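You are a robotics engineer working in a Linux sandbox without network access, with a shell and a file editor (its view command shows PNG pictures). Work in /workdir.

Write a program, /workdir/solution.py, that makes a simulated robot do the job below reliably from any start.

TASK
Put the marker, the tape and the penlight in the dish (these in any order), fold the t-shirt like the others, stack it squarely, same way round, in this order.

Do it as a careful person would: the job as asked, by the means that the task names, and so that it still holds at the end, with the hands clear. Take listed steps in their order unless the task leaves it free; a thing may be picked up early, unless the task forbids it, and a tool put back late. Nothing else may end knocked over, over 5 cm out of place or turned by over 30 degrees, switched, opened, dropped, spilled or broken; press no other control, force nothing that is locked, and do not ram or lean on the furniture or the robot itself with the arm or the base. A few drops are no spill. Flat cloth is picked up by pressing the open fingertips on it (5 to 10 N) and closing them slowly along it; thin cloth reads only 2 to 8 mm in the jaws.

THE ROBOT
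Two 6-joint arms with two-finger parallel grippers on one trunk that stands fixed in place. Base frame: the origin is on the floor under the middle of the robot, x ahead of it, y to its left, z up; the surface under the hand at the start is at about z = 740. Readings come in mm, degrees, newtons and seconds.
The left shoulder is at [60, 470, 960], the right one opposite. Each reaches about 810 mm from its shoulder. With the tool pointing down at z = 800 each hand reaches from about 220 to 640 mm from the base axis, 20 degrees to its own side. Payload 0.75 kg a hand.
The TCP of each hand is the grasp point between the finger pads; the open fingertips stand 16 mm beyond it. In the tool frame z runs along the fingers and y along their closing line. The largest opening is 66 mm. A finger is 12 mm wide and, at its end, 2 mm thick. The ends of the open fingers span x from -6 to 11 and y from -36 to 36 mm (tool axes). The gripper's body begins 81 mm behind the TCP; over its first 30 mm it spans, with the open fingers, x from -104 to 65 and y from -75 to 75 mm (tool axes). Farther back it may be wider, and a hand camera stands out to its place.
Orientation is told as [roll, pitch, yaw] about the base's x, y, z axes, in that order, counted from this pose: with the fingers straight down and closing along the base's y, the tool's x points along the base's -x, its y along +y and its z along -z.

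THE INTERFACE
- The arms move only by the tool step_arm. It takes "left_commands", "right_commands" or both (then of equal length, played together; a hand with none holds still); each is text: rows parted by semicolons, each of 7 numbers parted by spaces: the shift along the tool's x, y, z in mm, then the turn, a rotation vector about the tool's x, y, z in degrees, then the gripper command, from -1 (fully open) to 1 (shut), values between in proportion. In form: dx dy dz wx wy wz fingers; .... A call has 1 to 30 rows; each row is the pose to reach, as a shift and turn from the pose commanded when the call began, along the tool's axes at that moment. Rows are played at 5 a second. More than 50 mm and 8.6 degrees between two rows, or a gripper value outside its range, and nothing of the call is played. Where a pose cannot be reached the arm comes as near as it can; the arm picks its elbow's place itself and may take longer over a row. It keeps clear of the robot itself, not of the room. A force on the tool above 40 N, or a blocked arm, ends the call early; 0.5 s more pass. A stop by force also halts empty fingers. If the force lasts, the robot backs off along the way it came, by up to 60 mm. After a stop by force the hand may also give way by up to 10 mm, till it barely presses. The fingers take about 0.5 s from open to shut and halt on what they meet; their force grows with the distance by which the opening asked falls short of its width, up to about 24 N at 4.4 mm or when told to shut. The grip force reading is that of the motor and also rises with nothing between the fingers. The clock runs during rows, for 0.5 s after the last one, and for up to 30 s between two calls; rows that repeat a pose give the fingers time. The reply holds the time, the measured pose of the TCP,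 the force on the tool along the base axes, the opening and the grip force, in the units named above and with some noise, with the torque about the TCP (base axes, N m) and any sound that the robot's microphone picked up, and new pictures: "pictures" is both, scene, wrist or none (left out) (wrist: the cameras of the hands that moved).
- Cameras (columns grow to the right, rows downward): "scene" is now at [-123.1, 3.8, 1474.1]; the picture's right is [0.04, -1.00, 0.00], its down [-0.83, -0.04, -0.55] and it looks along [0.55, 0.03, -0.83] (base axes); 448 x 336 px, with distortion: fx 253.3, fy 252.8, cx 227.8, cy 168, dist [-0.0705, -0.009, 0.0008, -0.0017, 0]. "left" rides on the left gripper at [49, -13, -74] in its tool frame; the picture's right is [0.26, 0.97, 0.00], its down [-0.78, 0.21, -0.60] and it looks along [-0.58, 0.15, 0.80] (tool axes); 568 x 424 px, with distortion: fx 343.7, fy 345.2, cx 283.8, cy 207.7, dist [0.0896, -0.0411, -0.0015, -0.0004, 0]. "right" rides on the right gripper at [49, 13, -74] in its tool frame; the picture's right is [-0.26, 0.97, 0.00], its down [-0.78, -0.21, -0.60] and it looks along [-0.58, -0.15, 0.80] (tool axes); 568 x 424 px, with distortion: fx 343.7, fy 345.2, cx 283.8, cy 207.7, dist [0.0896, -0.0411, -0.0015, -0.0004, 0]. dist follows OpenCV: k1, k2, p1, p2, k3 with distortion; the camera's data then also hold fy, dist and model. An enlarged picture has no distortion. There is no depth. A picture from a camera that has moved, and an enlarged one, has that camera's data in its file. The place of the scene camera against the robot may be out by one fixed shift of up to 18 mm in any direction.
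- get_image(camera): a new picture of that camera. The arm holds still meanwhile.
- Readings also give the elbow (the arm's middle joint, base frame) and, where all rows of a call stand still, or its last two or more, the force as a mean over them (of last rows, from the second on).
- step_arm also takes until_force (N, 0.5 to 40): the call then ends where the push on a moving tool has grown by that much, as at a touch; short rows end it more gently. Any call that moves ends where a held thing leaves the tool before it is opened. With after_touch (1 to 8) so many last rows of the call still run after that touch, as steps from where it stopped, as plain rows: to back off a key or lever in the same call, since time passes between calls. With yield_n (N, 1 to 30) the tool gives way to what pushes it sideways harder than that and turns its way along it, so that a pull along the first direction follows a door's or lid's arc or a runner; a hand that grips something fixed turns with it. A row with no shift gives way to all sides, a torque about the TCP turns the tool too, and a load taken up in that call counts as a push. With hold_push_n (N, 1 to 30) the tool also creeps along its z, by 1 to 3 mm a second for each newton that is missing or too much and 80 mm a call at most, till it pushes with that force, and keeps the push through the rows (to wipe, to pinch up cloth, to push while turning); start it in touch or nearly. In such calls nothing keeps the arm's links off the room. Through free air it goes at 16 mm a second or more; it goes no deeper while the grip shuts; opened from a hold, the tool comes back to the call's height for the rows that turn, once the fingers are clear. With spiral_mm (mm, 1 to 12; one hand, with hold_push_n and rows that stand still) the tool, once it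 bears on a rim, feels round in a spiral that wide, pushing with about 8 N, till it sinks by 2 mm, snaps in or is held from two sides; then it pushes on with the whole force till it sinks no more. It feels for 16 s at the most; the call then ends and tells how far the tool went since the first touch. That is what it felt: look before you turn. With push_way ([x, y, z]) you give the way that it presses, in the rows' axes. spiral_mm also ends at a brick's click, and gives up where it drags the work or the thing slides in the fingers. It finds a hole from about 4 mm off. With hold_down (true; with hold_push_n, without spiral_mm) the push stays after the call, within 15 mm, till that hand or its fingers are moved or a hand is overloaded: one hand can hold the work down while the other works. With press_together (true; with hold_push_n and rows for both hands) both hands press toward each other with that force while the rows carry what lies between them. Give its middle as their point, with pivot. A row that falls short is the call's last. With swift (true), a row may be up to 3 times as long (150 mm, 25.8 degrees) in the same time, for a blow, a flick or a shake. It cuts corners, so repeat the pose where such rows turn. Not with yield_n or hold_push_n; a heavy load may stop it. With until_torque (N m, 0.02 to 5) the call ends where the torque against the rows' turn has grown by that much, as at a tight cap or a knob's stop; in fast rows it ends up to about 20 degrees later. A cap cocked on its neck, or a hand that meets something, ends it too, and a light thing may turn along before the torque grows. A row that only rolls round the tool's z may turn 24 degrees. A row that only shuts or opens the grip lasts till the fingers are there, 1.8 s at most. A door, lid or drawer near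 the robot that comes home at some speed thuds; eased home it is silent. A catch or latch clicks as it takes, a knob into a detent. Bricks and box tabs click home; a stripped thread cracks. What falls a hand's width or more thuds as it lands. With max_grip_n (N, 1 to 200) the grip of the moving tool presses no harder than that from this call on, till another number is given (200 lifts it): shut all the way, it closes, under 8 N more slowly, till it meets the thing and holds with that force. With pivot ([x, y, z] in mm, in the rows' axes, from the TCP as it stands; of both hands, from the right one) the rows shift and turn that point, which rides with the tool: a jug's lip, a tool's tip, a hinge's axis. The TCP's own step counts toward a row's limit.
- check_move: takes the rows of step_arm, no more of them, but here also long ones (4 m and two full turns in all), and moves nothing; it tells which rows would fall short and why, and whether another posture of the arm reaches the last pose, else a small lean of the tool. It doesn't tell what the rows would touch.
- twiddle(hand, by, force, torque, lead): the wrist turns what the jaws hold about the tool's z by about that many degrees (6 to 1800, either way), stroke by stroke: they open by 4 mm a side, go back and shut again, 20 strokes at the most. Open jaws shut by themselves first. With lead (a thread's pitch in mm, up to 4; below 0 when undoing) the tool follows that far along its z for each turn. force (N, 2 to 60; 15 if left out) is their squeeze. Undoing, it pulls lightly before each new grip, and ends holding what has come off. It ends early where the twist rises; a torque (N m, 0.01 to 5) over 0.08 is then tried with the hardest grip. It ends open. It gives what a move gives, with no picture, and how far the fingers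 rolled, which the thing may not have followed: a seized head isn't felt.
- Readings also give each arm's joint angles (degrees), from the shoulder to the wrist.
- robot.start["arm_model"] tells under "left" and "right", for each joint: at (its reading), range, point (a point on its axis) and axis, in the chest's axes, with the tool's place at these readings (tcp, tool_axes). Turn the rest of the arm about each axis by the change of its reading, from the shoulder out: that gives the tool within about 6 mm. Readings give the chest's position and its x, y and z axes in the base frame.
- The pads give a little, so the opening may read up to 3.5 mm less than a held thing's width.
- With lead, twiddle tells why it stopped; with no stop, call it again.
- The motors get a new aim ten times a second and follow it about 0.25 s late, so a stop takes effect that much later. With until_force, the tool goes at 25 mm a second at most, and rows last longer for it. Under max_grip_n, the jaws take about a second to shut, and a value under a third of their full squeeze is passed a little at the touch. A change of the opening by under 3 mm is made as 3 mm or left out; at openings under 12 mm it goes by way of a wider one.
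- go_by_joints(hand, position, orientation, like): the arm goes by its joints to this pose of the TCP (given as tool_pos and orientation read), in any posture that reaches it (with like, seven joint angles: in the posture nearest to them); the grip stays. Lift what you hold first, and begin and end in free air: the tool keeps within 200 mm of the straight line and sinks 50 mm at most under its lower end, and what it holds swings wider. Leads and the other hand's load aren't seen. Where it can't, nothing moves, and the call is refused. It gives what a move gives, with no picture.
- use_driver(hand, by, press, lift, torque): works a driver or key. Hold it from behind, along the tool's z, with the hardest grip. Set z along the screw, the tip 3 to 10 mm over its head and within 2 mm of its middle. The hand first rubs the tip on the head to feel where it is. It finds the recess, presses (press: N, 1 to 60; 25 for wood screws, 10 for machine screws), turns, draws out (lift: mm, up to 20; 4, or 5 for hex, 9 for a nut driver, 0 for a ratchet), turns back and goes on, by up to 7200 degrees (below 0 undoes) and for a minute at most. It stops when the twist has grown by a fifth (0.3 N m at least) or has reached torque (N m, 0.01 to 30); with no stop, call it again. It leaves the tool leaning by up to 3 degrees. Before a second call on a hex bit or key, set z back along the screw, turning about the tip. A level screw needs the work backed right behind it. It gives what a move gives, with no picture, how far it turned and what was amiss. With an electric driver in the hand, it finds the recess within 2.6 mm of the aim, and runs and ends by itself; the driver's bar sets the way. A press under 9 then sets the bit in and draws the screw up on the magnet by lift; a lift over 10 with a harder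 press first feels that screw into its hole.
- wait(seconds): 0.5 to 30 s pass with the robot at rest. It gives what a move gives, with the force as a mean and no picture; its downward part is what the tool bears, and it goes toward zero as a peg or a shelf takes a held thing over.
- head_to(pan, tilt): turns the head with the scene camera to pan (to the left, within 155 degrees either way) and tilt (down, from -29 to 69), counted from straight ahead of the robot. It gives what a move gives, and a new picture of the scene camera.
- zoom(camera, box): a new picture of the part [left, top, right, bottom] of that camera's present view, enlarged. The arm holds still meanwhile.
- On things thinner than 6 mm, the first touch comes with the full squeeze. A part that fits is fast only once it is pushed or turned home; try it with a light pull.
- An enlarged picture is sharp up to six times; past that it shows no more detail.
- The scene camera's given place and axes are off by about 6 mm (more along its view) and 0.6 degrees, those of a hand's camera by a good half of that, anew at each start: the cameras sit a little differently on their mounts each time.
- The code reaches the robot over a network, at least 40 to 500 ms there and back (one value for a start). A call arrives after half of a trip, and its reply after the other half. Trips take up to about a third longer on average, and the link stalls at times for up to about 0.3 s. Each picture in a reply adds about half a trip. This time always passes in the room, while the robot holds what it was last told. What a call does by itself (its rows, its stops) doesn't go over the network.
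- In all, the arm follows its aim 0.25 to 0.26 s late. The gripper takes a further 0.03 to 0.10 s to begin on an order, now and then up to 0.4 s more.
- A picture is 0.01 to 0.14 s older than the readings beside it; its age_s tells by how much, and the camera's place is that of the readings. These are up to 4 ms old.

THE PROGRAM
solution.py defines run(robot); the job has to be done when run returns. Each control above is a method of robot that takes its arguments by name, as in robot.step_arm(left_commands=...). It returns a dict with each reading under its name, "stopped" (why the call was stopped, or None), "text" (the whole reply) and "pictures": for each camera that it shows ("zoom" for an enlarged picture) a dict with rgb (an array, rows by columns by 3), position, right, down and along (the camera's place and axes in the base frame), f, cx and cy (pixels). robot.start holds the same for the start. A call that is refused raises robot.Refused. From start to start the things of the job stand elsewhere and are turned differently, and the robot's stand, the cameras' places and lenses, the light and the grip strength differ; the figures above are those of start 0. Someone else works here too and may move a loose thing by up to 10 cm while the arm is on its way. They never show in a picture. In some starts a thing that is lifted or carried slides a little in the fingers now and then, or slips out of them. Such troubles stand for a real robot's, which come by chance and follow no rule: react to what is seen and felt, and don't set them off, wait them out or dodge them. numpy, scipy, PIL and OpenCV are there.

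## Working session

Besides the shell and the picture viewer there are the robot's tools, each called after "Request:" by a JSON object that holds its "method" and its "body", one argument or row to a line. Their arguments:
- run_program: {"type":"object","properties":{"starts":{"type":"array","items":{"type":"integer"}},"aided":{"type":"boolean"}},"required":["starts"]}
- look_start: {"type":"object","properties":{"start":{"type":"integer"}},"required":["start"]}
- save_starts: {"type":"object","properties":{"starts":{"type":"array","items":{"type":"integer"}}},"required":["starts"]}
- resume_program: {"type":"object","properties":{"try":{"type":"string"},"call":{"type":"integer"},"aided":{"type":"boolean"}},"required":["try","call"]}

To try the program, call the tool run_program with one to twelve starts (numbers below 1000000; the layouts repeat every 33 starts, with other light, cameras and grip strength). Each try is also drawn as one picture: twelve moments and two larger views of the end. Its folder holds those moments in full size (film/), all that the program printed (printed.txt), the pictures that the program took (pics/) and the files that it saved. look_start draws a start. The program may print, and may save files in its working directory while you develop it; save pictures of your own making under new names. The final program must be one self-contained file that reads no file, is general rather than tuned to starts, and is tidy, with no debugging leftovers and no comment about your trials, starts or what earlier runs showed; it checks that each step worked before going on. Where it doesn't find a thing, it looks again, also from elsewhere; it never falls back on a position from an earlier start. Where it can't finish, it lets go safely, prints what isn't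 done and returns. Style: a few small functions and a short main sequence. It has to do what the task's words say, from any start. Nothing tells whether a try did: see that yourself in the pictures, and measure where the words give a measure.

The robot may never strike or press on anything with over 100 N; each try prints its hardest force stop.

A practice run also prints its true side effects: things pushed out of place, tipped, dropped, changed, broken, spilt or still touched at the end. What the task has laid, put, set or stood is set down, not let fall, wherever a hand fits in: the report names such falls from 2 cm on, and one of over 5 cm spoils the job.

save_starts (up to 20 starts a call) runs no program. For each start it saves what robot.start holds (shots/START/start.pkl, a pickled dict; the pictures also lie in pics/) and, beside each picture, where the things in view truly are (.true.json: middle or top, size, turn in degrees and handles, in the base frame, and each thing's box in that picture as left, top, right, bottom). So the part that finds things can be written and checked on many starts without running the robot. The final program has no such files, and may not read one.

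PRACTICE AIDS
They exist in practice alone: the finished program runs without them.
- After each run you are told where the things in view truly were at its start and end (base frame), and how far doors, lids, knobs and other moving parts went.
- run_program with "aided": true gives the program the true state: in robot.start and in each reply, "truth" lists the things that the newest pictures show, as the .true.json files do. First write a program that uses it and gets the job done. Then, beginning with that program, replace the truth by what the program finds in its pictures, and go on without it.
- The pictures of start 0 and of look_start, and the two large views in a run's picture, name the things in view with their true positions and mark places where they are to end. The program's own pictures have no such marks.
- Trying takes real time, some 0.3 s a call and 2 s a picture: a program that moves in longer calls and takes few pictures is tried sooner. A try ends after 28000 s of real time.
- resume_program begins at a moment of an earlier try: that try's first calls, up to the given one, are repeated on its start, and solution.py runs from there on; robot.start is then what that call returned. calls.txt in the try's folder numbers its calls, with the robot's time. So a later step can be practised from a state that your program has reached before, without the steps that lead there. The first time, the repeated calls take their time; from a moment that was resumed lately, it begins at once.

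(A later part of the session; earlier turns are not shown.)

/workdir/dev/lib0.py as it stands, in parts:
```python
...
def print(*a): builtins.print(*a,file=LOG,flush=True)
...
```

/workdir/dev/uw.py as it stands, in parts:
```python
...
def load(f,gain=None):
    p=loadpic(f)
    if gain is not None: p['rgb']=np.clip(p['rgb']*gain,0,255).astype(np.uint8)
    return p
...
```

```bash
cd /workdir/dev; ls ../shots/3 ../shots/3/pics; python3 - <<'E'
import json
j=json.load(open('/workdir/shots/3/pics/000_right.true.json')) if __import__('os').path.exists('/workdir/shots/3/pics/000_right.true.json') else None
print(json.dumps(j)[:1500])
E
cat row.py; cat lib0.py | head -60
```

```text
../shots/3:
pics
start.pkl

../shots/3/pics:
000_left.json
000_left.png
000_left.true.json
000_right.json
000_right.png
000_right.true.json
000_scene.json
000_scene.png
000_scene.true.json
{"time_s": 0.0, "things": [{"name": "marker", "centre": [372.0, -355.0, 751.0], "size": [127.0, 20.0, 22.0], "yaw": -23.0, "tilt": 0, "foot_top_z": [740.0, 762.0], "box": [154, 3, 183, 121]}, {"name": "dish", "top": [417.0, 321.0, 744.0], "size": [132.0, 162.0], "yaw": -78.0}, {"name": "tape", "centre": [497.0, -373.0, 753.0], "size": [57.0, 52.0, 26.0], "yaw": -81.0, "tilt": 0, "foot_top_z": [740.0, 766.0], "box": [172, 135, 224, 180]}, {"name": "penlight", "centre": [583.0, 362.0, 749.0], "size": [96.0, 30.0, 19.0], "yaw": -50.0, "tilt": 0, "foot_top_z": [740.0, 759.0]}, {"name": "work t-shirt", "centre": [590.0, -58.0, 750.0], "corners": [[660.0, 289.0, 745.0], [281.0, 175.0, 750.0], [352.0, -292.0, 742.0], [779.0, -398.0, 744.0]], "top_z": 784.0, "own_corners": [[352.0, -292.0, 742.0], [281.0, 175.0, 750.0], [669.0, 280.0, 747.0], [779.0, -398.0, 744.0]], "lies_open": 0.73, "neck": [823.0, -59.0, 742.0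], "box": [213, -15, 582, 289]}, {"name": "dish", "centre": [417.0, 321.0, 755.0], "size": [140.0, 170.0, 30.0], "yaw": -78.0, "tilt": 0, "foot_top_z": [740.0, 770.0]}]}
from viz import *
OFF={2:(100,0),3:(100,0),4:(50,0),19:(50,0),28:(50,0),20:(0,-50),**{k:(0,50) for k in (7,14,16,24)},**{k:(50,50) for k in (12,13,18,22,27,30,32)}}
def tile(f,n,s,w):
    p=loadpic(f); ox,oy=OFF.get(s%33,(0,0))
    if n.startswith('end'): im=ortho([p],z=795,xr=(160+ox,600+ox),yr=(-820+oy,-380+oy),res=440/w,grid=False); cv2.rectangle(im,(int(63*w/440),int(32*w/440)),(int(349*w/440),int(404*w/440)),(255,255,255),1)
    elif n=='flap': im=ortho([p],z=750,xr=(170+ox,610+ox),yr=(-290+oy,150+oy),res=440/w,grid=False)
    elif n=='dragged': im=ortho([p],z=750,xr=(170+ox,610+ox),yr=(-580+oy,-140+oy),res=440/w,grid=False)
    elif n.startswith('rawturn'): im=ortho([p],z=800,xr=(160+ox,660+ox),yr=(-720+oy,-220+oy),res=500/w,grid=False)
    elif n in('half','init','freed'): im=ortho([p],z=745,xr=(150,930),yr=(-450+oy,330+oy),res=780/w,grid=False)
    else: im=cv2.resize(p['rgb'],(w,int(w*p['rgb'].shape[0]/p['rgb'].shape[1])),interpolation=cv2.INTER_AREA)
    o=np.zeros((w,w,3),np.uint8); im=im[:w,:w]; o[:im.shape[0],:im.shape[1]]=im; cv2.putText(o,f'{s} {n}',(3,12),0,.42,(0,0,0),3); cv2.putText(o,f'{s} {n}',(3,12),0,.42,(255,255,0),1); return o
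if __name__=='__main__':
    run,starts,names,cols=sys.argv[1],sys.argv[2].split(','),sys.argv[3].split(','),int(sys.argv[4]); w=int(sys.argv[5]) if len(sys.argv)>5 else 1440//cols; ims=[]
    for s in starts:
        for n in names:
            f=sorted(glob.glob(f'../runs/{run}_start{s}/[0-9]*_{n}.pkl'))
            ims.append(tile(f[-1],n,int(s),w) if f else np.zeros((w,w,3),np.uint8))
    sheet(ims,cols,'out/b.png')
import math, time, pickle, builtins
LOG=open('log.txt','w')
def print(*a): builtins.print(*a,file=LOG,flush=True)
import numpy as np, cv2
from scipy.spatial.transform import Rotation as Rot, Slerp
from PIL import Image
TABLE=740.0
DOWN=np.diag([-1.0,1.0,-1.0])
SH={'left':np.array([60.,470.,960.]),'right':np.array([60.,-470.,960.])}
def rpy2R(o): return Rot.from_euler('xyz',o,degrees=True).as_matrix()@DOWN
def R2rpy(R): return Rot.from_matrix(R@DOWN.T).as_euler('xyz',degrees=True)
def ori(yaw=0,lean=0,toward=0):
    t=math.radians(toward)
    return Rot.from_rotvec(math.radians(lean)*np.array([math.sin(t),-math.cos(t),0])).as_matrix()@rpy2R([0,0,yaw])
class Bot:
    def __init__(s,robot):
        s.r=robot; s.last=robot.start; s.n=0
        s.cmd={h:[s.pos(h),s.rot(h)] for h in SH}; s.g={h:-1.0 for h in SH}
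    def pos(s,h): return np.array(s.last[h+'_tool_pos'],float)
    def rot(s,h): return rpy2R(s.last[h+'_orientation'])
    def show(s,tag,hs=('left','right')):
        l=s.last
        for h in hs:
            print(f"{tag} t={l['t']:.1f} {h[0]} p={l[h+'_tool_pos']} err={np.round(s.pos(h)-s.cmd[h][0],1)} o={l[h+'_orientation']} F={l[h+'_force']} w={l[h+'_width']} g={l[h+'_grasp_force']} stop={l['stopped']}")
    def rows(s,paths,free=True,**kw):
        n=len(next(iter(paths.values())))
        for i in range(0,n,30):
            a={}
            for h,P in paths.items():
                p0,R0=s.cmd[h]
                a[h+'_commands']='; '.join(' '.join('%.3f'%v for v in [*(R0.T@(p-p0)),*Rot.from_matrix(R0.T@R).as_rotvec(degrees=True),g]) for p,R,g in P[i:i+30])
            s.last=s.r.step_arm(**a,**kw)
            for h,P in paths.items():
                p,R,g=P[i:i+30][-1]; s.cmd[h]=[np.array(p,float),R]; s.g[h]=g
                if s.last['stopped']: s.cmd[h]=[s.pos(h),s.rot(h)]
            if s.last['stopped']: print('STOP',s.last['t'],s.last['stopped']); break
        for h in paths:
            if h+' hand out of reach' in s.last['text'] and np.linalg.norm(s.pos(h)-s.cmd[h][0])>17: print('SHORT',h,np.round(s.pos(h)-s.cmd[h][0])); s.cmd[h]=[s.pos(h),s.rot(h)]
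        return s.last
    def go(s,step=40,hold=0,kw={},**ways):
        ways={h:(w if isinstance(w,list) else [w]) for h,w in ways.items()}
        cur={h:(s.cmd[h][0],s.cmd[h][1],s.g[h]) for h in ways}; out={h:[] for h in ways}
        for k in range(len(next(iter(ways.values())))):
            nx={}
            n=1
            for h in ways:
                w=list(ways[h][k])+[None]*2
                nx[h]=tuple(cur[h][i] if w[i] is None else (np.array(w[i],float) if i<2 else w[i]) for i in range(3))
                n=max(n,math.ceil(np.linalg.norm(nx[h][0]-cur[h][0])/step),math.ceil(np.degrees(Rot.from_matrix(cur[h][1].T@nx[h][1]).magnitude())/8.3))
            for h in ways:
                rv=Rot.from_matrix(cur[h][1].T@nx[h][1]).as_rotvec()
                for j in range(1,n+1):
                    f=j/n
                    out[h].append((cur[h][0]+f*(nx[h][0]-cur[h][0]),cur[h][1]@Rot.from_rotvec(f*rv).as_matrix(),cur[h][2]+f*(nx[h][2]-cur[h][2])))
            cur=nx
        for h in ways: out[h]+= [out[h][-1]]*hold
        return s.rows(out,**kw)
    def save(s,name,pic):
        pickle.dump(pic,open(name+'.pkl','wb'))
    def snap(s,name,cam='scene',box=None):
```

```bash
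cd /workdir/dev; cat > /tmp/st.py <<'E'
import sys, math; sys.path.insert(0,'/workdir/dev')
from uw import *
from scipy.optimize import least_squares
from scipy.spatial.transform import Rotation
# tilt of the right hand at the start, from things' true centres against their boxes
out={}
for s in list(range(0,45))+list(range(1000,1100)):
    f=f'../shots/{s}/pics/000_right'
    if not os.path.exists(f+'.true.json'): continue
    t=json.load(open(f+'.true.json'))['things']; c=json.load(open(f+'.json'))
    P=[];Q=[]
    for th in t:
        if th['name'] in('marker','tape','penlight') and 'box' in th:
            b=th['box']
            if b[0]>0 and b[1]>0 and b[2]<568 and b[3]<424: P.append(th['centre']); Q.append([(b[0]+b[2])/2,(b[1]+b[3])/2])
    if not P: continue
    P=np.array(P);Q=np.array(Q)
    def res(e):
        p=G['corrected']({k:np.array(v) if isinstance(v,list) else v for k,v in c.items()},np.r_[0,0,0,e[0],e[1],0])
        return (G['project'](p,P)-Q).ravel()
    e=least_squares(res,[0,0]).x
    out.setdefault(s%33,[]).append(e)
R=np.load('/tmp/R.npy'); lay=[int(d.split('start')[1])%33 for d in sorted(glob.glob('../runs/03[124]_start*'))]
A=[]
for l,r in zip(lay,R):
    if l in out:
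        e=np.median(out[l],0); A.append([*e,r[0],r[1],r[4],r[7]]); print(l,np.round(e,1),len(out[l]),np.round(np.std(out[l],0),1),np.round(r[[0,1,4,7]]))
print(np.round(np.corrcoef(np.array(A).T),2))
E
python3 /tmp/st.py
```

```text
0 [ 0.4 -4.3] 5 [0.2 0.6] [-11. -20.  17.  -3.]
1 [2.3 0.7] 4 [0.6 0.7] [  2.  -4.  12. -10.]
2 [-1.7  3.2] 5 [1.3 0.4] [-19.   9.  13.   1.]
3 [-2.6 -7.9] 5 [0.7 1.1] [-15. -60.  64.  31.]
4 [ 2.7 -0.7] 4 [0.6 0.8] [12. -3. 15. 11.]
5 [-1.3 -2.4] 4 [0.9 1. ] [-9. -7. 11.  2.]
6 [ 0.8 -1.8] 5 [1.  0.6] [-1. -3. 22. -3.]
7 [-2.4 -3.9] 5 [0.8 0.9] [-17. -41.  36.  15.]
8 [-0.8 -3. ] 5 [0.4 1. ] [ -7. -22.  43.  16.]
9 [ 0.6 -2.7] 5 [0.4 0.6] [ -1. -15.  30.  12.]
10 [ 4.  -1.3] 6 [0.5 0.3] [ 28.  -5.  22. -17.]
11 [2.  1.3] 5 [1.8 1.3] [ 11.  11.  22. -11.]
2 [-1.7  3.2] 5 [1.3 0.4] [-19.  10.  12. -12.]
12 [-1.6  0.5] 3 [0.8 0.5] [-9. -6. 31.  3.]
13 [-0.6 -1.2] 4 [0.7 0.4] [ -4. -17.  32.  11.]
14 [-1.1  0.8] 4 [0.3 0.8] [-16.  -3.  11.  -7.]
15 [-0.2  1.2] 4 [0.8 0.8] [-2.  1. 12. -2.]
16 [-1.9 -0.3] 4 [1.4 1.2] [-6. -4. 28.  2.]
17 [ 1.1 -4.7] 4 [0.2 0.6] [  3. -24.  33.  11.]
18 [0.3 0.1] 4 [0.3 0.5] [-3.  4. 40. 10.]
19 [-0.8  3.2] 4 [0.6 0.8] [-14.  20.  38.   8.]
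20 [-0.5 -4.6] 1 [0. 0.] [ -9. -45.  36.  16.]
21 [ 6.  -2.5] 4 [0.8 0.4] [ 33.   4.  22. -16.]
22 [ 1.  -1.6] 4 [1.2 0.3] [-5. -1. 11. -8.]
23 [-1.5 -6.9] 3 [0.6 0.9] [-15. -54.  57.  23.]
24 [-0.6 -5.8] 4 [0.3 0.7] [ -9. -34.  37.  15.]
25 [-1.5  7.3] 1 [0. 0.] [  4.  20.  14. -11.]
26 [-1.2 -3. ] 4 [0.5 0.2] [ -7. -42.  49.  15.]
27 [ 0.5 -0. ] 3 [1.2 0.9] [-5. -5. 24. 12.]
28 [-1.1  0.1] 4 [0.5 1.1] [-7. -6. 19. 12.]
29 [ 3.6 -4.5] 4 [0.6 0.8] [ 12. -21.  29.  -1.]
30 [-0.9 -1. ] 4 [1.4 1. ] [  4. -17.  41.   8.]
31 [ 2.6 -2.5] 4 [0.5 0.9] [ 13.  -4.  16. -13.]
32 [0.4 3. ] 3 [1.3 1.3] [ -0.  22.  13. -12.]
2 [-1.7  3.2] 5 [1.3 0.4] [-14.   5.  11.  13.]
21 [ 6.  -2.5] 4 [0.8 0.4] [ 36.  -2.  18. -14.]
[[ 1.   -0.13  0.91  0.25 -0.29 -0.58]
 [-0.13  1.   -0.05  0.87 -0.61 -0.47]
 [ 0.91 -0.05  1.    0.24 -0.21 -0.55]
 [ 0.25  0.87  0.24  1.   -0.74 -0.7 ]
 [-0.29 -0.61 -0.21 -0.74  1.    0.74]
 [-0.58 -0.47 -0.55 -0.7   0.74  1.  ]]
```

```bash
cd /workdir/dev; cat > /tmp/lg.py <<'E'
import glob,re,numpy as np
R=np.load('/tmp/R.npy'); lay=[int(d.split('start')[1])%33 for d in sorted(glob.glob('../runs/03[124]_start*'))]
T={l:r[:2] for l,r in zip(lay,R)}
num=lambda s:[float(x) for x in re.findall(r'-?\d+\.?\d*',s)]
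A=[]
for d in sorted(glob.glob('../runs/024_start*')+glob.glob('../runs/03[03]_start*')):
    try: L=[l[7:] for l in open(d+'/log.txt')]
    except: continue
    s=int(d.split('start')[1]); f=[l for l in L if l.strip().startswith('fold ')]; c=[l for l in L if l.strip().startswith('corner')]
    sd=[l for l in L if l.strip().startswith('side -1')]; pk=[l for l in L if l.strip().startswith('packet')]
    pile=[l for l in L if l.strip().startswith('pile [')]
    if not sd or not c: continue
    i=L.index(c[0]); pin=[l for l in L[i:] if l.strip().startswith('pinch')][0]; pr=[l for l in L[i:i+6] if l.strip().startswith('press')][-1]
    dr=[l for l in L if l.strip().startswith('dragged')][0]; cor=np.array(num(dr.split("'cor'")[1])[:12]).reshape(4,3)
    p=num(pile[0]); 
    row=[*T[s%33],num(f[0])[1],num(f[-1])[1],num(f[-1])[0],*num(c[0])[:2],*num(pr)[:3],num(pin)[0],num(sd[0])[1],num(sd[0])[5],*num(sd[0])[6:8],cor[0,0]-p[0],p[2]]
    A.append(row); print(d[8:],'%2d'%(s%33),' '.join('%6.1f'%x for x in row))
A=np.array(A); names='shx shw turn0 turn1 fold cd cw ex ey ez jaw far near endn endf truecorner pyaw'.split(); print(names)
C=np.corrcoef(A.T)
for k in (0,1,11,12,13,14): print(names[k],' '.join('%s %.2f'%(n,c) for n,c in zip(names,C[k]) if abs(c)>0.33 and n!=names[k]))
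E
python3 /tmp/lg.py
```

```text
024_start33  0  -11.4  -20.0    2.3   -0.3  249.0   -5.0  381.0   -0.9   -2.2    5.2    7.6   26.0   22.0   -2.0   -9.0    4.0    0.3
024_start35  2  -14.1    4.9    1.6   -0.8  254.0  -12.0  385.0    3.1    3.5    3.8    9.2   12.0   32.0    4.0   10.0    5.0   -0.7
024_start36  3  -14.6  -59.5    2.4    3.8  245.0    7.0  388.0    0.7   -0.0    2.7    7.6   64.0   28.0  -11.0   16.0  -10.0   -0.1
024_start37  4   12.4   -3.3    2.3    0.8  237.0   -1.0  376.0    0.7   -0.5    4.9    8.6   12.0   10.0   -3.0   -7.0   -5.0    0.1
024_start38  5   -9.0   -7.4    3.0    2.2  242.0    7.0  385.0    1.6   -1.1    4.7    8.1   50.0   10.0   -2.0   15.0   -9.0   -0.3
024_start39  6   -0.8   -2.6    1.4   -2.8  249.0   -9.0  378.0   -0.6   -1.0    5.1    8.4   27.0   11.0   -6.0   -9.0    9.0   -0.4
024_start40  7  -17.0  -41.0    0.9   -2.6  255.0   -5.0  380.0   -1.2   -1.5    3.5    9.2   60.0   20.0   -6.0   21.0 -345.0   -0.1
024_start41  8   -7.3  -22.4    2.9    0.4  249.0    2.0  383.0    0.1    0.0    3.8    8.6   55.0   20.0   -5.0   16.0   -4.0   -0.4
024_start42  9   -1.1  -14.8    1.6   -0.3  252.0    7.0  387.0    1.1   -1.4    3.7    7.7   29.0   17.0    5.0   -4.0   -4.0   -0.0
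024_start43 10   28.4   -4.8    0.6   -1.4  254.0  -10.0  388.0   -0.0   -0.3    4.9    7.8   22.0   13.0    9.0   -1.0    1.0    0.4
024_start44 11   10.7   11.4    1.4   -0.5  237.0   -1.0  376.0    0.6   -1.0    5.1    9.7   12.0   13.0   -4.0   -9.0   -6.0    0.2
030_start1002 12   -8.9   -6.3    2.0    3.6  243.0    8.0  386.0    0.4   -0.6    3.1    8.8   10.0   45.0    5.0   11.0  -21.0   -0.2
030_start1003 13   -3.8  -16.6    0.9   -0.8  252.0   -4.0  384.0   -0.1   -1.0    5.8    9.2   11.0   25.0   -5.0   -1.0   -4.0    0.2
030_start1004 14  -16.5   -3.0    0.5    0.4  250.0   11.0  384.0   -0.0   -0.5    4.2    8.4   30.0   12.0    9.0    5.0   -7.0   -0.1
030_start1007 17    3.4  -23.7    1.8   -1.1  251.0   -6.0  382.0   -1.1   -0.8    5.8    8.1   29.0   18.0   -5.0   -1.0    4.0    0.3
030_start1008 18   -3.0    4.4    1.0    1.0  248.0   11.0  389.0    0.7   -1.4    5.3    8.4   26.0   13.0    6.0    4.0  -14.0   -0.6
030_start1010 20   -8.9  -45.5    0.3   -0.6  234.0   -2.0  364.0    0.1    1.1    4.9    8.7   30.0   13.0  -16.0   15.0    0.0    0.3
030_start1022 32   -0.2   21.9   -0.2   -3.3  251.0  -16.0  373.0    0.9   -1.2    3.6   10.1   14.0   21.0   -1.0  -11.0 -347.0    0.4
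030_start1030  7  -17.0  -41.0    0.2   -0.2  249.0   -5.0  383.0   -0.6   -0.3    3.3    8.8   42.0   24.0  -12.0   17.0   -6.0   -0.1
030_start1046 23  -14.8  -54.0    0.9    0.5  249.0   -1.0  382.0    1.5    0.3    5.8    7.9   47.0   14.0  -14.0   20.0   -6.0    0.2
030_start1061  5   -9.0   -7.4    2.5    1.7  248.0    5.0  386.0    0.3   -0.4    3.1    8.4   32.0   24.0   -6.0   13.0   -6.0   -0.5
030_start1073 17    3.4  -23.7    1.5   -0.7  251.0    1.0  387.0   -0.4   -0.6    3.3    8.8   29.0   16.0   -5.0   12.0   -8.0    0.2
030_start34  1    2.0   -3.8   -0.8   -3.3  237.0   -8.0  357.0    0.5    0.1    5.5    7.8   11.0   27.0   -8.0   -9.0 -352.0    0.1
033_start1011 21   35.9   -2.2   -2.5   -5.8  250.0  -13.0  365.0    0.3    0.2    4.9    7.8   20.0   24.0    1.0  -15.0 -343.0    0.1
033_start1013 23  -14.8  -54.0    2.7    3.3  239.0    6.0  380.0    0.4   -1.4    4.5    7.8   54.0   27.0  -14.0   22.0  -12.0    0.2
033_start1014 24   -9.0  -34.1    2.3    1.6  241.0    8.0  375.0    0.3    0.4    5.1    8.0   51.0   18.0  -14.0   19.0   -5.0   -0.5
033_start1015 25    4.2   20.2   -0.5   -1.2  245.0    8.0  377.0    0.0   -0.3    3.8    8.1   14.0   22.0   13.0   -7.0   -7.0   -0.3
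033_start1016 26   -6.7  -42.2    2.4    2.3  244.0   12.0  386.0    1.5    1.0    3.7    7.5   51.0   24.0   -3.0   16.0  -15.0    0.2
033_start1017 27   -4.6   -4.7    0.9   -0.7  243.0   -6.0  367.0    1.9   -1.5    3.9    9.0   25.0   24.0    4.0   12.0    0.0   -0.0
033_start1018 28   -6.6   -6.4   -1.6   -3.5  243.0    0.0  372.0   -0.2    1.1    3.1    9.2   11.0   21.0    2.0  -11.0 -351.0   -1.3
033_start1019 29   12.0  -21.0    2.1    0.3  247.0   -1.0  385.0    0.2   -1.1    4.1    8.4   24.0   19.0   -9.0    3.0  -11.0    0.3
033_start1020 30    3.8  -16.7    0.9   -1.6  247.0  -13.0  372.0    0.5   -0.4    4.4    8.3   22.0   26.0  -18.0   14.0    4.0    0.1
033_start1021 31   13.1   -3.6    2.3    3.4  235.0   14.0  381.0   -0.0    0.2    5.0    8.1   24.0   12.0    7.0    2.0  -12.0   -0.3
033_start1025  2  -14.1    4.9    1.3    1.1  245.0   11.0  384.0   -0.6   -0.6    5.3    8.6   18.0   26.0   12.0    1.0   -9.0    0.0
033_start1055 32   -0.2   21.9   -0.3   -3.5  252.0   -6.0  377.0   -0.0    0.3    4.6    8.7   14.0   26.0    7.0  -11.0 -354.0    0.3
['shx', 'shw', 'turn0', 'turn1', 'fold', 'cd', 'cw', 'ex', 'ey', 'ez', 'jaw', 'far', 'near', 'endn', 'endf', 'truecorner', 'pyaw']
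shx shw 0.41 turn0 -0.33 turn1 -0.40 far -0.45 endf -0.58
shw shx 0.41 turn0 -0.35 turn1 -0.40 jaw 0.40 far -0.77 endn 0.71 endf -0.72
far shx -0.45 shw -0.77 turn0 0.47 turn1 0.44 jaw -0.39 endn -0.48 endf 0.75
near ez -0.39
endn shw 0.71 far -0.48 endf -0.49
endf shx -0.58 shw -0.72 turn0 0.52 turn1 0.60 far 0.75 endn -0.49 truecorner 0.42
```

```bash
cd /workdir/dev; cat src/b_items.py | grep -v '# dev$'; cat src/dev_head.py; cat mock.py
```

```text
# ---------------------------------------------------------------- the dish and the small things

def find(arms, eyes, name, near=None):
    """Finds a thing; if it doesn't show, looks again with the hands out of the way, then with their cameras."""
    thing = spot_thing(eyes.look(at(near, TABLE), 170), name) if near is not None else None
    if not thing:
        arms.park()
        thing = eyes.search(name, near)
    for hand, side in SIDE.items():
        if not thing:
            arms.move({hand: [(at((300, 270 * side), 1050), tool(0, 15, 180), OPEN)]}, hold=2)
            thing = spot_thing(eyes.from_hand(hand), name)
            arms.park([hand])
    if not thing:
        raise Failed('the %s is nowhere to be seen' % name)
    return thing


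def dish_axes(dish):
    """The bearing of the dish's length, and unit vectors along it and to its left."""
    yaw = nearest_turn(dish.yaw, 0)
    return yaw, heading(yaw), heading(yaw + 90)


def dish_stays(eyes, dish):
    """Whether the dish, though the hand may hide a part of it, is not seen to have been moved."""
    picture = eyes.look(at(dish.centre, TABLE), 190)
    _, along, across = dish_axes(dish)
    for outline in coloured(picture, 'dish')[:1]:
        reach = abs((on_plane(picture, outline, TABLE + 15) - dish.centre) @ np.c_[along, across]).max(0)
        return all(reach < np.array(SIZES['dish'][:2]) / 2 + 26)
    return False


def push_dish(arms, eyes, dish, goal):
    """One stroke of the open fingertips against the dish's left wall. Returns whether it was made."""
    (yaw, _, across), (goal_yaw, _, goal_across) = dish_axes(dish), dish_axes(goal)
    contact, slack = (56, -25) if goal.centre[1] > dish.centre[1] else (74, 25)
    start, end = dish.centre + (contact + slack) * across, goal.centre + contact * goal_across
    axes = level('left', at(start, TABLE), yaw + 90)
    arms.move({'left': [(at(start, 850), axes, OPEN), (at(start, 795),)]})
    ready = dish_stays(eyes, dish)
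    if ready:
        arms.approach({'left': at(start, TABLE + 14)})
        ready = arms.tip('left')[2] < TABLE + 24 and dish_stays(eyes, dish)
    if ready:
        end = arms.aim['left'][0] + at(end - start, 0)
        arms.move({'left': [(end, turned(axes, goal_yaw - yaw)), (end + at(slack / 2 * goal_across, 0),)]}, 20)
    arms.shift(['left'], (0, 0, 130))
    return ready


def slide_dish(arms, eyes, dish, way, yaw):
    """Slides the dish to the left or right. Returns it as it stands then, and how far it was slid."""
    slid = np.zeros(2)
    for _ in range(4):
        if abs((way - slid)[1]) < 18:
            break
        goal = Thing(dish.centre + way - slid, yaw)
        pushed = push_dish(arms, eyes, dish, goal)
        before, dish = dish, find(arms, eyes, 'dish', (goal if pushed else dish).centre)
        slid += pushed * (dish.centre - before.centre)
    if abs((way - slid)[1]) > 30:
        raise Failed('the dish could not be slid')
    return dish, slid


@contextmanager
def dish_aside(arms, eyes, least_y):
    """Keeps the dish at least so far to the left, and in the end slides it back."""
    home = find(arms, eyes, 'dish')
    dish, slid = slide_dish(arms, eyes, home, np.array([0, max(least_y - home.centre[1], 0)]), home.yaw)
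    try:
        yield dish
    except (Failed, arms.robot.Refused):
        arms.leave_off()
        raise
    finally:
        now = find(arms, eyes, 'dish', dish.centre)
        nudged = np.linalg.norm(now.centre - dish.centre) < 35      # any farther, and someone else has moved it
        slide_dish(arms, eyes, now, nudged * (dish.centre - now.centre) - slid, home.yaw)
        arms.park()


def holds(arms, hand):
    return arms.width(hand) > 11


def jaw_side(axes):
    """The level direction along the jaws' faces."""
    return heading(bearing(axes[:, 0]))


def jaw_middle(picture, tip, axes):
    """Where a hand's camera, which sits a little off its given place, sees the middle of the open jaws."""
    across = np.arange(-45, 45.1, 0.5)
    rgb = sampled(picture, tip + grid(np.arange(-8, 16, 0.5), across, 0) @ axes.T)
    value = rgb.max(2)
    fingers = patches((value < 0.6 * np.median(value)) & (value < 1.5 * rgb[..., 0] + 3))[:2]
    if len(fingers) < 2:
        return tip
    first, second = sorted((across[finger[:, 0, 0]] for finger in fingers), key=np.mean)
    return tip + np.clip((first.max() + second.min()) / 2, -6, 6) * axes[:, 1]


def off_centre(arms, eyes, hand, name, thing, base):
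    """How far the hand's own camera sees the thing to one side of where it was thought to be."""
    picture = eyes.from_hand(hand)
    error = jaw_middle(picture, arms.tip(hand), arms.axes(hand)) - arms.tip(hand)
    axes = Frame(thing.centre + error[:2], thing.yaw)
    for outline in coloured(picture, name)[:1]:
        d, w = axes.measure(on_plane(picture, outline, base + 0.8 * thing.height))
        w = w[abs(d) < 24]
        if len(w) and abs(np.ptp(w) - (sum(SIZES[name][1:]) - thing.height)) < 9:
            return np.clip((w.min() + w.max()) / 2, -14, 14) * axes.left
    return np.zeros(2)


def cloth_moved(before, after, centre):
    """Whether the creases around a point have changed from one picture to the other."""
    span = np.arange(-130, 130, 2.0)
    views = [sampled(picture, at(centre, 0) + grid(span, span, TABLE + 5)).astype(np.float32) + 1 for picture in (before, after)]
    cloth = np.all([(rgb[..., 0] < 0.78 * rgb[..., 2]) & (rgb[..., 2] > 50) for rgb in views], 0)
    cloth = cv2.erode(cloth.astype(np.uint8), np.ones((15, 15), np.uint8)) > 0
    creases = [(cv2.GaussianBlur(shade, (0, 0), 1.5) - cv2.GaussianBlur(shade, (0, 0), 4))[cloth]
               for shade in (np.log(rgb[..., 2]) for rgb in views)]
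    return cloth.sum() > 1000 and np.corrcoef(creases)[0, 1] < 0.7


def hover_over(arms, eyes, hand, name, thing, base, opening):
    """Brings the open hand over a thing and looks at it again. Returns the thing as it lies now, if it shows."""
    period = 90 if name == 'tape' else 180
    thing = thing._replace(yaw=nearest_turn(thing.yaw, 100, period))
    for _ in range(3):
        axes = level(hand, at(thing.centre, base), thing.yaw)
        arms.move({hand: [(at(thing.centre, base + 125), axes, opening), (at(thing.centre, base + 105),)]})
        seen = spot_thing(eyes.look(at(thing.centre, base), 150), name, base) or spot_thing(eyes.from_hand(hand), name, base)
        if not seen:
            return None
        turn = nearest_turn(seen.yaw - thing.yaw, 0, period)
        moved = np.linalg.norm(seen.centre - thing.centre)
        thing = Thing(seen.centre, thing.yaw + turn, seen.height)
        if moved < 15 and abs(turn) < 8:
            break
    return thing


def straddle(arms, eyes, hand, name, thing, base):
    """Centres the open fingers just over a thing by the hand's own camera. Returns the place."""
    axes = level(hand, at(thing.centre, base), thing.yaw)
    height = base + thing.height + 9 + lowest(axes, arms.aim[hand][2])
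    arms.move({hand: [(at(thing.centre, height + 45), axes), (at(thing.centre, height + 6),)]}, 25, 1)
    arms.settle(hand, at(thing.centre, height))
    for _ in range(2):
        aside = off_centre(arms, eyes, hand, name, thing, base)
        thing = thing._replace(centre=thing.centre + aside)
        arms.settle(hand, at(thing.centre, height))
        if np.linalg.norm(aside) < 4:
            break
    return thing.centre


def pick(arms, eyes, hand, name, thing, base):
    """Takes a thing from above: lower after a miss, higher and elsewhere if cloth came with it. Returns the hold."""
    length, width, height = SIZES[name]
    opening, along, above = min(width + 19, OPEN), 0, 1 + (height - 19) / 2
    for _ in range(4):
        thing = hover_over(arms, eyes, hand, name, thing, base, opening)
        if not thing:
            break
        before, offset = eyes.look(at(thing.centre, base), 150), along * heading(thing.yaw)
        place = straddle(arms, eyes, hand, name, thing._replace(centre=thing.centre + offset), base)
        axes = arms.aim[hand][1]
        goal = at(place, base + above + lowest(axes, opening))
        short = arms.lower(hand, goal)
        if short < 8:
            arms.grip([hand], SHUT)
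            lifted = holds(arms, hand) and arms.shift([hand], (0, 0, 50), step=30) and holds(arms, hand)
            snagged = lifted and cloth_moved(before, eyes.look(at(thing.centre, base), 150), thing.centre)
            if not lifted:
                above = max(above - 3, -3)
            elif snagged:
                arms.approach({hand: goal})
                along, above = math.copysign(0.3 * (length - width), -along), above + 3
            else:
                return Hold(offset @ jaw_side(axes), max(above + short, 2))
            arms.grip([hand], opening)
        arms.shift([hand], (0, 0, 95))
    return None


def carry(arms, hand, hold, place, yaw):
    """Carries the held thing low over the table. Returns whether it arrived."""
    axes = level(hand, at(place, TABLE), yaw)
    way = {hand: [(at(place + hold.along * jaw_side(axes), TABLE + 54 + hold.height), axes)]}
    if not arms.move(way, 35, 1) and holds(arms, hand):
        arms.shift([hand], (0, 0, 30))
        arms.move(way, 35, 1)
    return holds(arms, hand)


def set_down(arms, hand, hold, entry, place, base):
    """Lowers the held thing at `entry`, leads it to `place` and lets go of it there as it touches."""
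    axes, width = arms.aim[hand][1], arms.width(hand)
    floor = base + hold.height + lowest(axes, width)
    for point, height in ((entry, 32), (entry, 10), (place, 10)):
        arms.approach({hand: at(point + hold.along * jaw_side(axes), floor + height)})
    arms.feel({hand: (0, 0, np.clip(floor - arms.tip(hand)[2], -40, -1))}, 12)
    arms.grip([hand], min(width + 13, OPEN))
    arms.shift([hand], (0, 0, 35), step=18)


def bring_to_dish(arms, eyes, name, hold, dish):
    """Sets the thing that the left hand holds in its place in the dish, wherever that stands by then."""
    for _ in range(3):
        dish = spot_thing(eyes.look(at(dish.centre, TABLE), 230), 'dish', tolerance=0.4) or dish
        yaw, along, across = dish_axes(dish)
        entry, place = (dish.centre + a * along + b * across for a, b in SLOTS[name])
        if not carry(arms, 'left', hold, entry, yaw):
            return
        if dish_stays(eyes, dish):
            break
        carry(arms, 'left', hold, dish.centre + (230, 0), yaw)
    set_down(arms, 'left', hold, entry, place, TABLE + 4)


def in_dish(picture, name, dish):
    """Whether a good part of the thing shows within the dish's walls, and none of it outside."""
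    _, along, across = dish_axes(dish)
    length, width, height = SIZES[name]
    for outline in coloured(picture, name):
        for top in (0.8 * height, 0.8 * width):
            points = on_plane(picture, outline, TABLE + 4 + top)
            inside = abs((points - dish.centre) @ np.c_[along, across]) < np.array(SIZES['dish'][:2]) / 2 + 4
            if cv2.contourArea(cv2.convexHull(points)) > 0.3 * length * width and inside.all():
                return True
    return False


def put_in_dish(arms, eyes, name, thing, dish, relay):
    """Only the left hand reaches the dish: the right one passes things by way of the relay spot."""
    base = TABLE
    for _ in range(7):
        hand = 'left' if thing.centre[1] > -115 else 'right'
        near = thing.centre
        hold = pick(arms, eyes, hand, name, thing, base)
        if hold:
            base = TABLE + 5
            if hand == 'left':
                bring_to_dish(arms, eyes, name, hold, dish)
            elif carry(arms, hand, hold, relay.centre, relay.yaw):
                set_down(arms, hand, hold, relay.centre, relay.centre, base)
            near = arms.tip(hand)[:2]
            arms.shift([hand], (0, 0, 85))
        if hand == 'right':
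            arms.move({hand: [(at((380, -420), 960), tool(0))]})
        dish = find(arms, eyes, 'dish', dish.centre)
        if in_dish(eyes.look(at(dish.centre, TABLE), 130), name, dish):
            return dish
        thing = find(arms, eyes, name, near)
    raise Failed('the %s could not be put in the dish' % name)


def relay_spot(picture):
    """The smoothest place that both hands reach, and the bearing of the cloth's folds there."""
    points = grid(np.arange(200, 560, 2.0), np.arange(-180, 180, 2.0), TABLE + 5)
    x, y = points[..., 0], points[..., 1]
    grey = cv2.cvtColor(sampled(picture, points), cv2.COLOR_RGB2GRAY)
    dx, dy = np.gradient(cv2.GaussianBlur(np.log(grey + 5.0), (0, 0), 1.5))
    roughness = cv2.GaussianBlur(np.hypot(dx, dy), (0, 0), 9)
    shared = (x > 285) & (np.hypot(x - 60, abs(y) + 470) < ARM_LENGTH + 10)
    best = np.unravel_index(np.argmin(np.where(shared, roughness, np.inf)), x.shape)
    around = np.hypot(x - x[best] - 30, y - y[best]) < 70
    across = bearing((np.sum((dx * dx - dy * dy)[around]), np.sum(2 * (dx * dy)[around]))) / 2
    return Thing(np.array([x[best] - 5, y[best]]), across + 90)


def fill_dish(arms, eyes, dish):
    things = {name: find(arms, eyes, name) for name in SLOTS}
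    relay = relay_spot(eyes.look((380, 0, TABLE), 200))
    for name, thing in things.items():
        dish = put_in_dish(arms, eyes, name, thing, dish, relay)
    arms.park()


def check_dish(arms, eyes):
    dish = find(arms, eyes, 'dish')
    picture = eyes.look(at(dish.centre, TABLE), 130)
    for name in SLOTS:
        if not in_dish(picture, name, dish):
            raise Failed('the %s does not show in the dish' % name)
import pickle, time, builtins
LOG = open('log.txt', 'w'); TRUTH = {}; COUNT = [0]; T0 = time.time()
def note(*a): builtins.print('[%4d]' % (time.time() - T0), *a, file=LOG, flush=True)
def keep(name, pic):
    pickle.dump({**pic, 'TRUTH': dict(TRUTH)}, open('%02d_%s.pkl' % (COUNT[0], name), 'wb')); COUNT[0] += 1
def truths(reply):
    TRUTH.update({t['name']: t for t in reply['truth'] if 'centre' in t and t['name'] != 'folded t-shirt'})
    pile = [t for t in reply['truth'] if t['name'] == 'folded t-shirt']
    if pile: TRUTH['pile'] = [[int(c) for c in t.get('centre', t.get('top', [0]))] + [t.get('yaw')] for t in pile]
def state(name, eyes, wide=False):
    if wide: eyes.look((400, -30, 800), (300, 400))
    keep(name, eyes.last); t = TRUTH.get('work t-shirt', {})
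    note(name, {k[:3]: [[int(c) for c in p] for p in t[k]] if k in ('own_corners', 'corners') else t[k] for k in ('own_corners', 'neck', 'top_z', 'corners') if k in t}, TRUTH.get('pile'))
def joints(arms): return [[int(a) for a in arms.reply[h + '_joint angles']] for h in SIDE]
def variant(robot):
    chosen = {**VAR.get('all', {}), **VAR.get(IDS.get(tuple(robot.start['left_tool_pos'])), {})}
    note('variant', chosen); globals().update(chosen)
import os,sys,pickle,numpy as np
os.makedirs('/tmp/mock',exist_ok=True); os.chdir('/tmp/mock')
src=open('/workdir/solution.py').read(); G={}; exec(src,G)
from scipy.spatial.transform import Rotation as Rot
import inspect
R11='/workdir/runs/011_start0/'; D=pickle.load(open('/workdir/runs/012_start6/data.pkl','rb'))
class M:
    Refused=Exception
    def __init__(s,sid):
        s.start=pickle.load(open(f'/workdir/shots/{sid}/start.pkl','rb')); s.s=dict(s.start,stopped=None,text=''); s.n=0
    def get_image(s,camera): return {'pictures':{camera:D['scene']}}
    def head_to(s,**k): return {'pictures':{'scene':D['scene']}}
    def step_arm(s,until_force=None,hold_push_n=None,**k):
        s.s=dict(s.s); s.n+=1
        for key,t in k.items():
            h=key[:-9]; rows=np.array([[float(x) for x in r.split()] for r in t.split(';')]); assert len(rows)<=30
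            a=np.vstack([np.zeros(7),rows]); assert np.linalg.norm(np.diff(a[:,:3],axis=0),axis=1).max()<=50,rows
            r=Rot.from_rotvec(a[:,3:6],degrees=True); assert np.degrees((r[:-1].inv()*r[1:]).magnitude()).max()<8.6
            R=Rot.from_euler('xyz',s.s[h+'_orientation'],degrees=True).as_matrix()@G['DOWN']
            p=np.array(s.s[h+'_tool_pos'])+R@rows[-1,:3]
            if until_force and len(k)==1: p[2]=793
            s.s[h+'_tool_pos']=p.tolist(); s.s[h+'_orientation']=Rot.from_matrix(R@r[-1].as_matrix()@G['DOWN']).as_euler('xyz',degrees=True).tolist(); s.s[h+'_width']=max(3,(1-rows[-1,6])*33)
            s.s['t']+=len(rows)/5/len(k)+.3
        return s.s
    def zoom(s,camera,box):
        if camera!='scene':
            import glob; st=[f.function for f in inspect.stack()]
            return {'pictures':{'zoom':pickle.load(open(glob.glob('/workdir/runs/016_start9/*_w%s01.pkl'%('end' if 'square_corners' in st else 'dragged'))[0],'rb'))}}
        st=[f.function for f in inspect.stack()]; assert box[2]>box[0] and box[3]>box[1],box
        for f,p in (('survey_pile',D['R']),('free_hem',D['M']),('take_hem',D['M']),('draw_smooth','02_up2'),('spread_shirt','04_half'),('fold_hem','02_up2'),('fold_side','04_half'),('draw_to_pile','05_flap'),('fold_shirt','05_flap'),('turn_onto_pile','07_dragged'),('pile_state','08_end'),('square_corners','08_end')):
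            if f in st: return {'pictures':{'zoom':pickle.load(open(R11+p+'.pkl','rb')) if isinstance(p,str) else p}}
        return {'pictures':{'zoom':pickle.load(open(R11+'04_half.pkl','rb')) if 'spread_shirt' in st else D['M']}}
G['Eyes'].calibrate=lambda *a:None
if os.environ.get('ITEMS'):
    m=M(0); a,e=G['Arms'](m),G['Eyes'](m); t=G['spot_thing'](D['M'],'marker'); G['spot_thing']=lambda *a,**k:t; G['holds']=lambda *a:True; G['find']=lambda *a:t
    try: G['put_in_dish'](a,e,'marker',t,t,G['relay_spot'](D['M']))
    except G['Failed'] as f: print(f)
LF=G['left_fold']; G['left_fold']=lambda o,s,p:LF(o,s,p) if s.neck[1]>-200 else 240; G['free_hem']=lambda *a,**k:False; G['find']=lambda a,e,n,near=None:G['Thing'](np.array([300.,300] if near is None else near),0);  G['check_dish']=lambda *a:0; G['put_in_dish']=lambda a,e,n,t,d,r:d; G['pick']=lambda *a:False
G['spot_thing']=lambda *a,**k:None
G['folded_width']=lambda *a:250
G['dish_stays']=lambda *a:True
G['TRUTH']['work t-shirt']={'corners':[[526, -438, 793], [191, -448, 797], [193, -677, 777], [507, -723, 799]]}
for sid in map(int,sys.argv[1:]):
    m=M(sid); G['run'](m); print(sid,m.n,m.s['t'])
```

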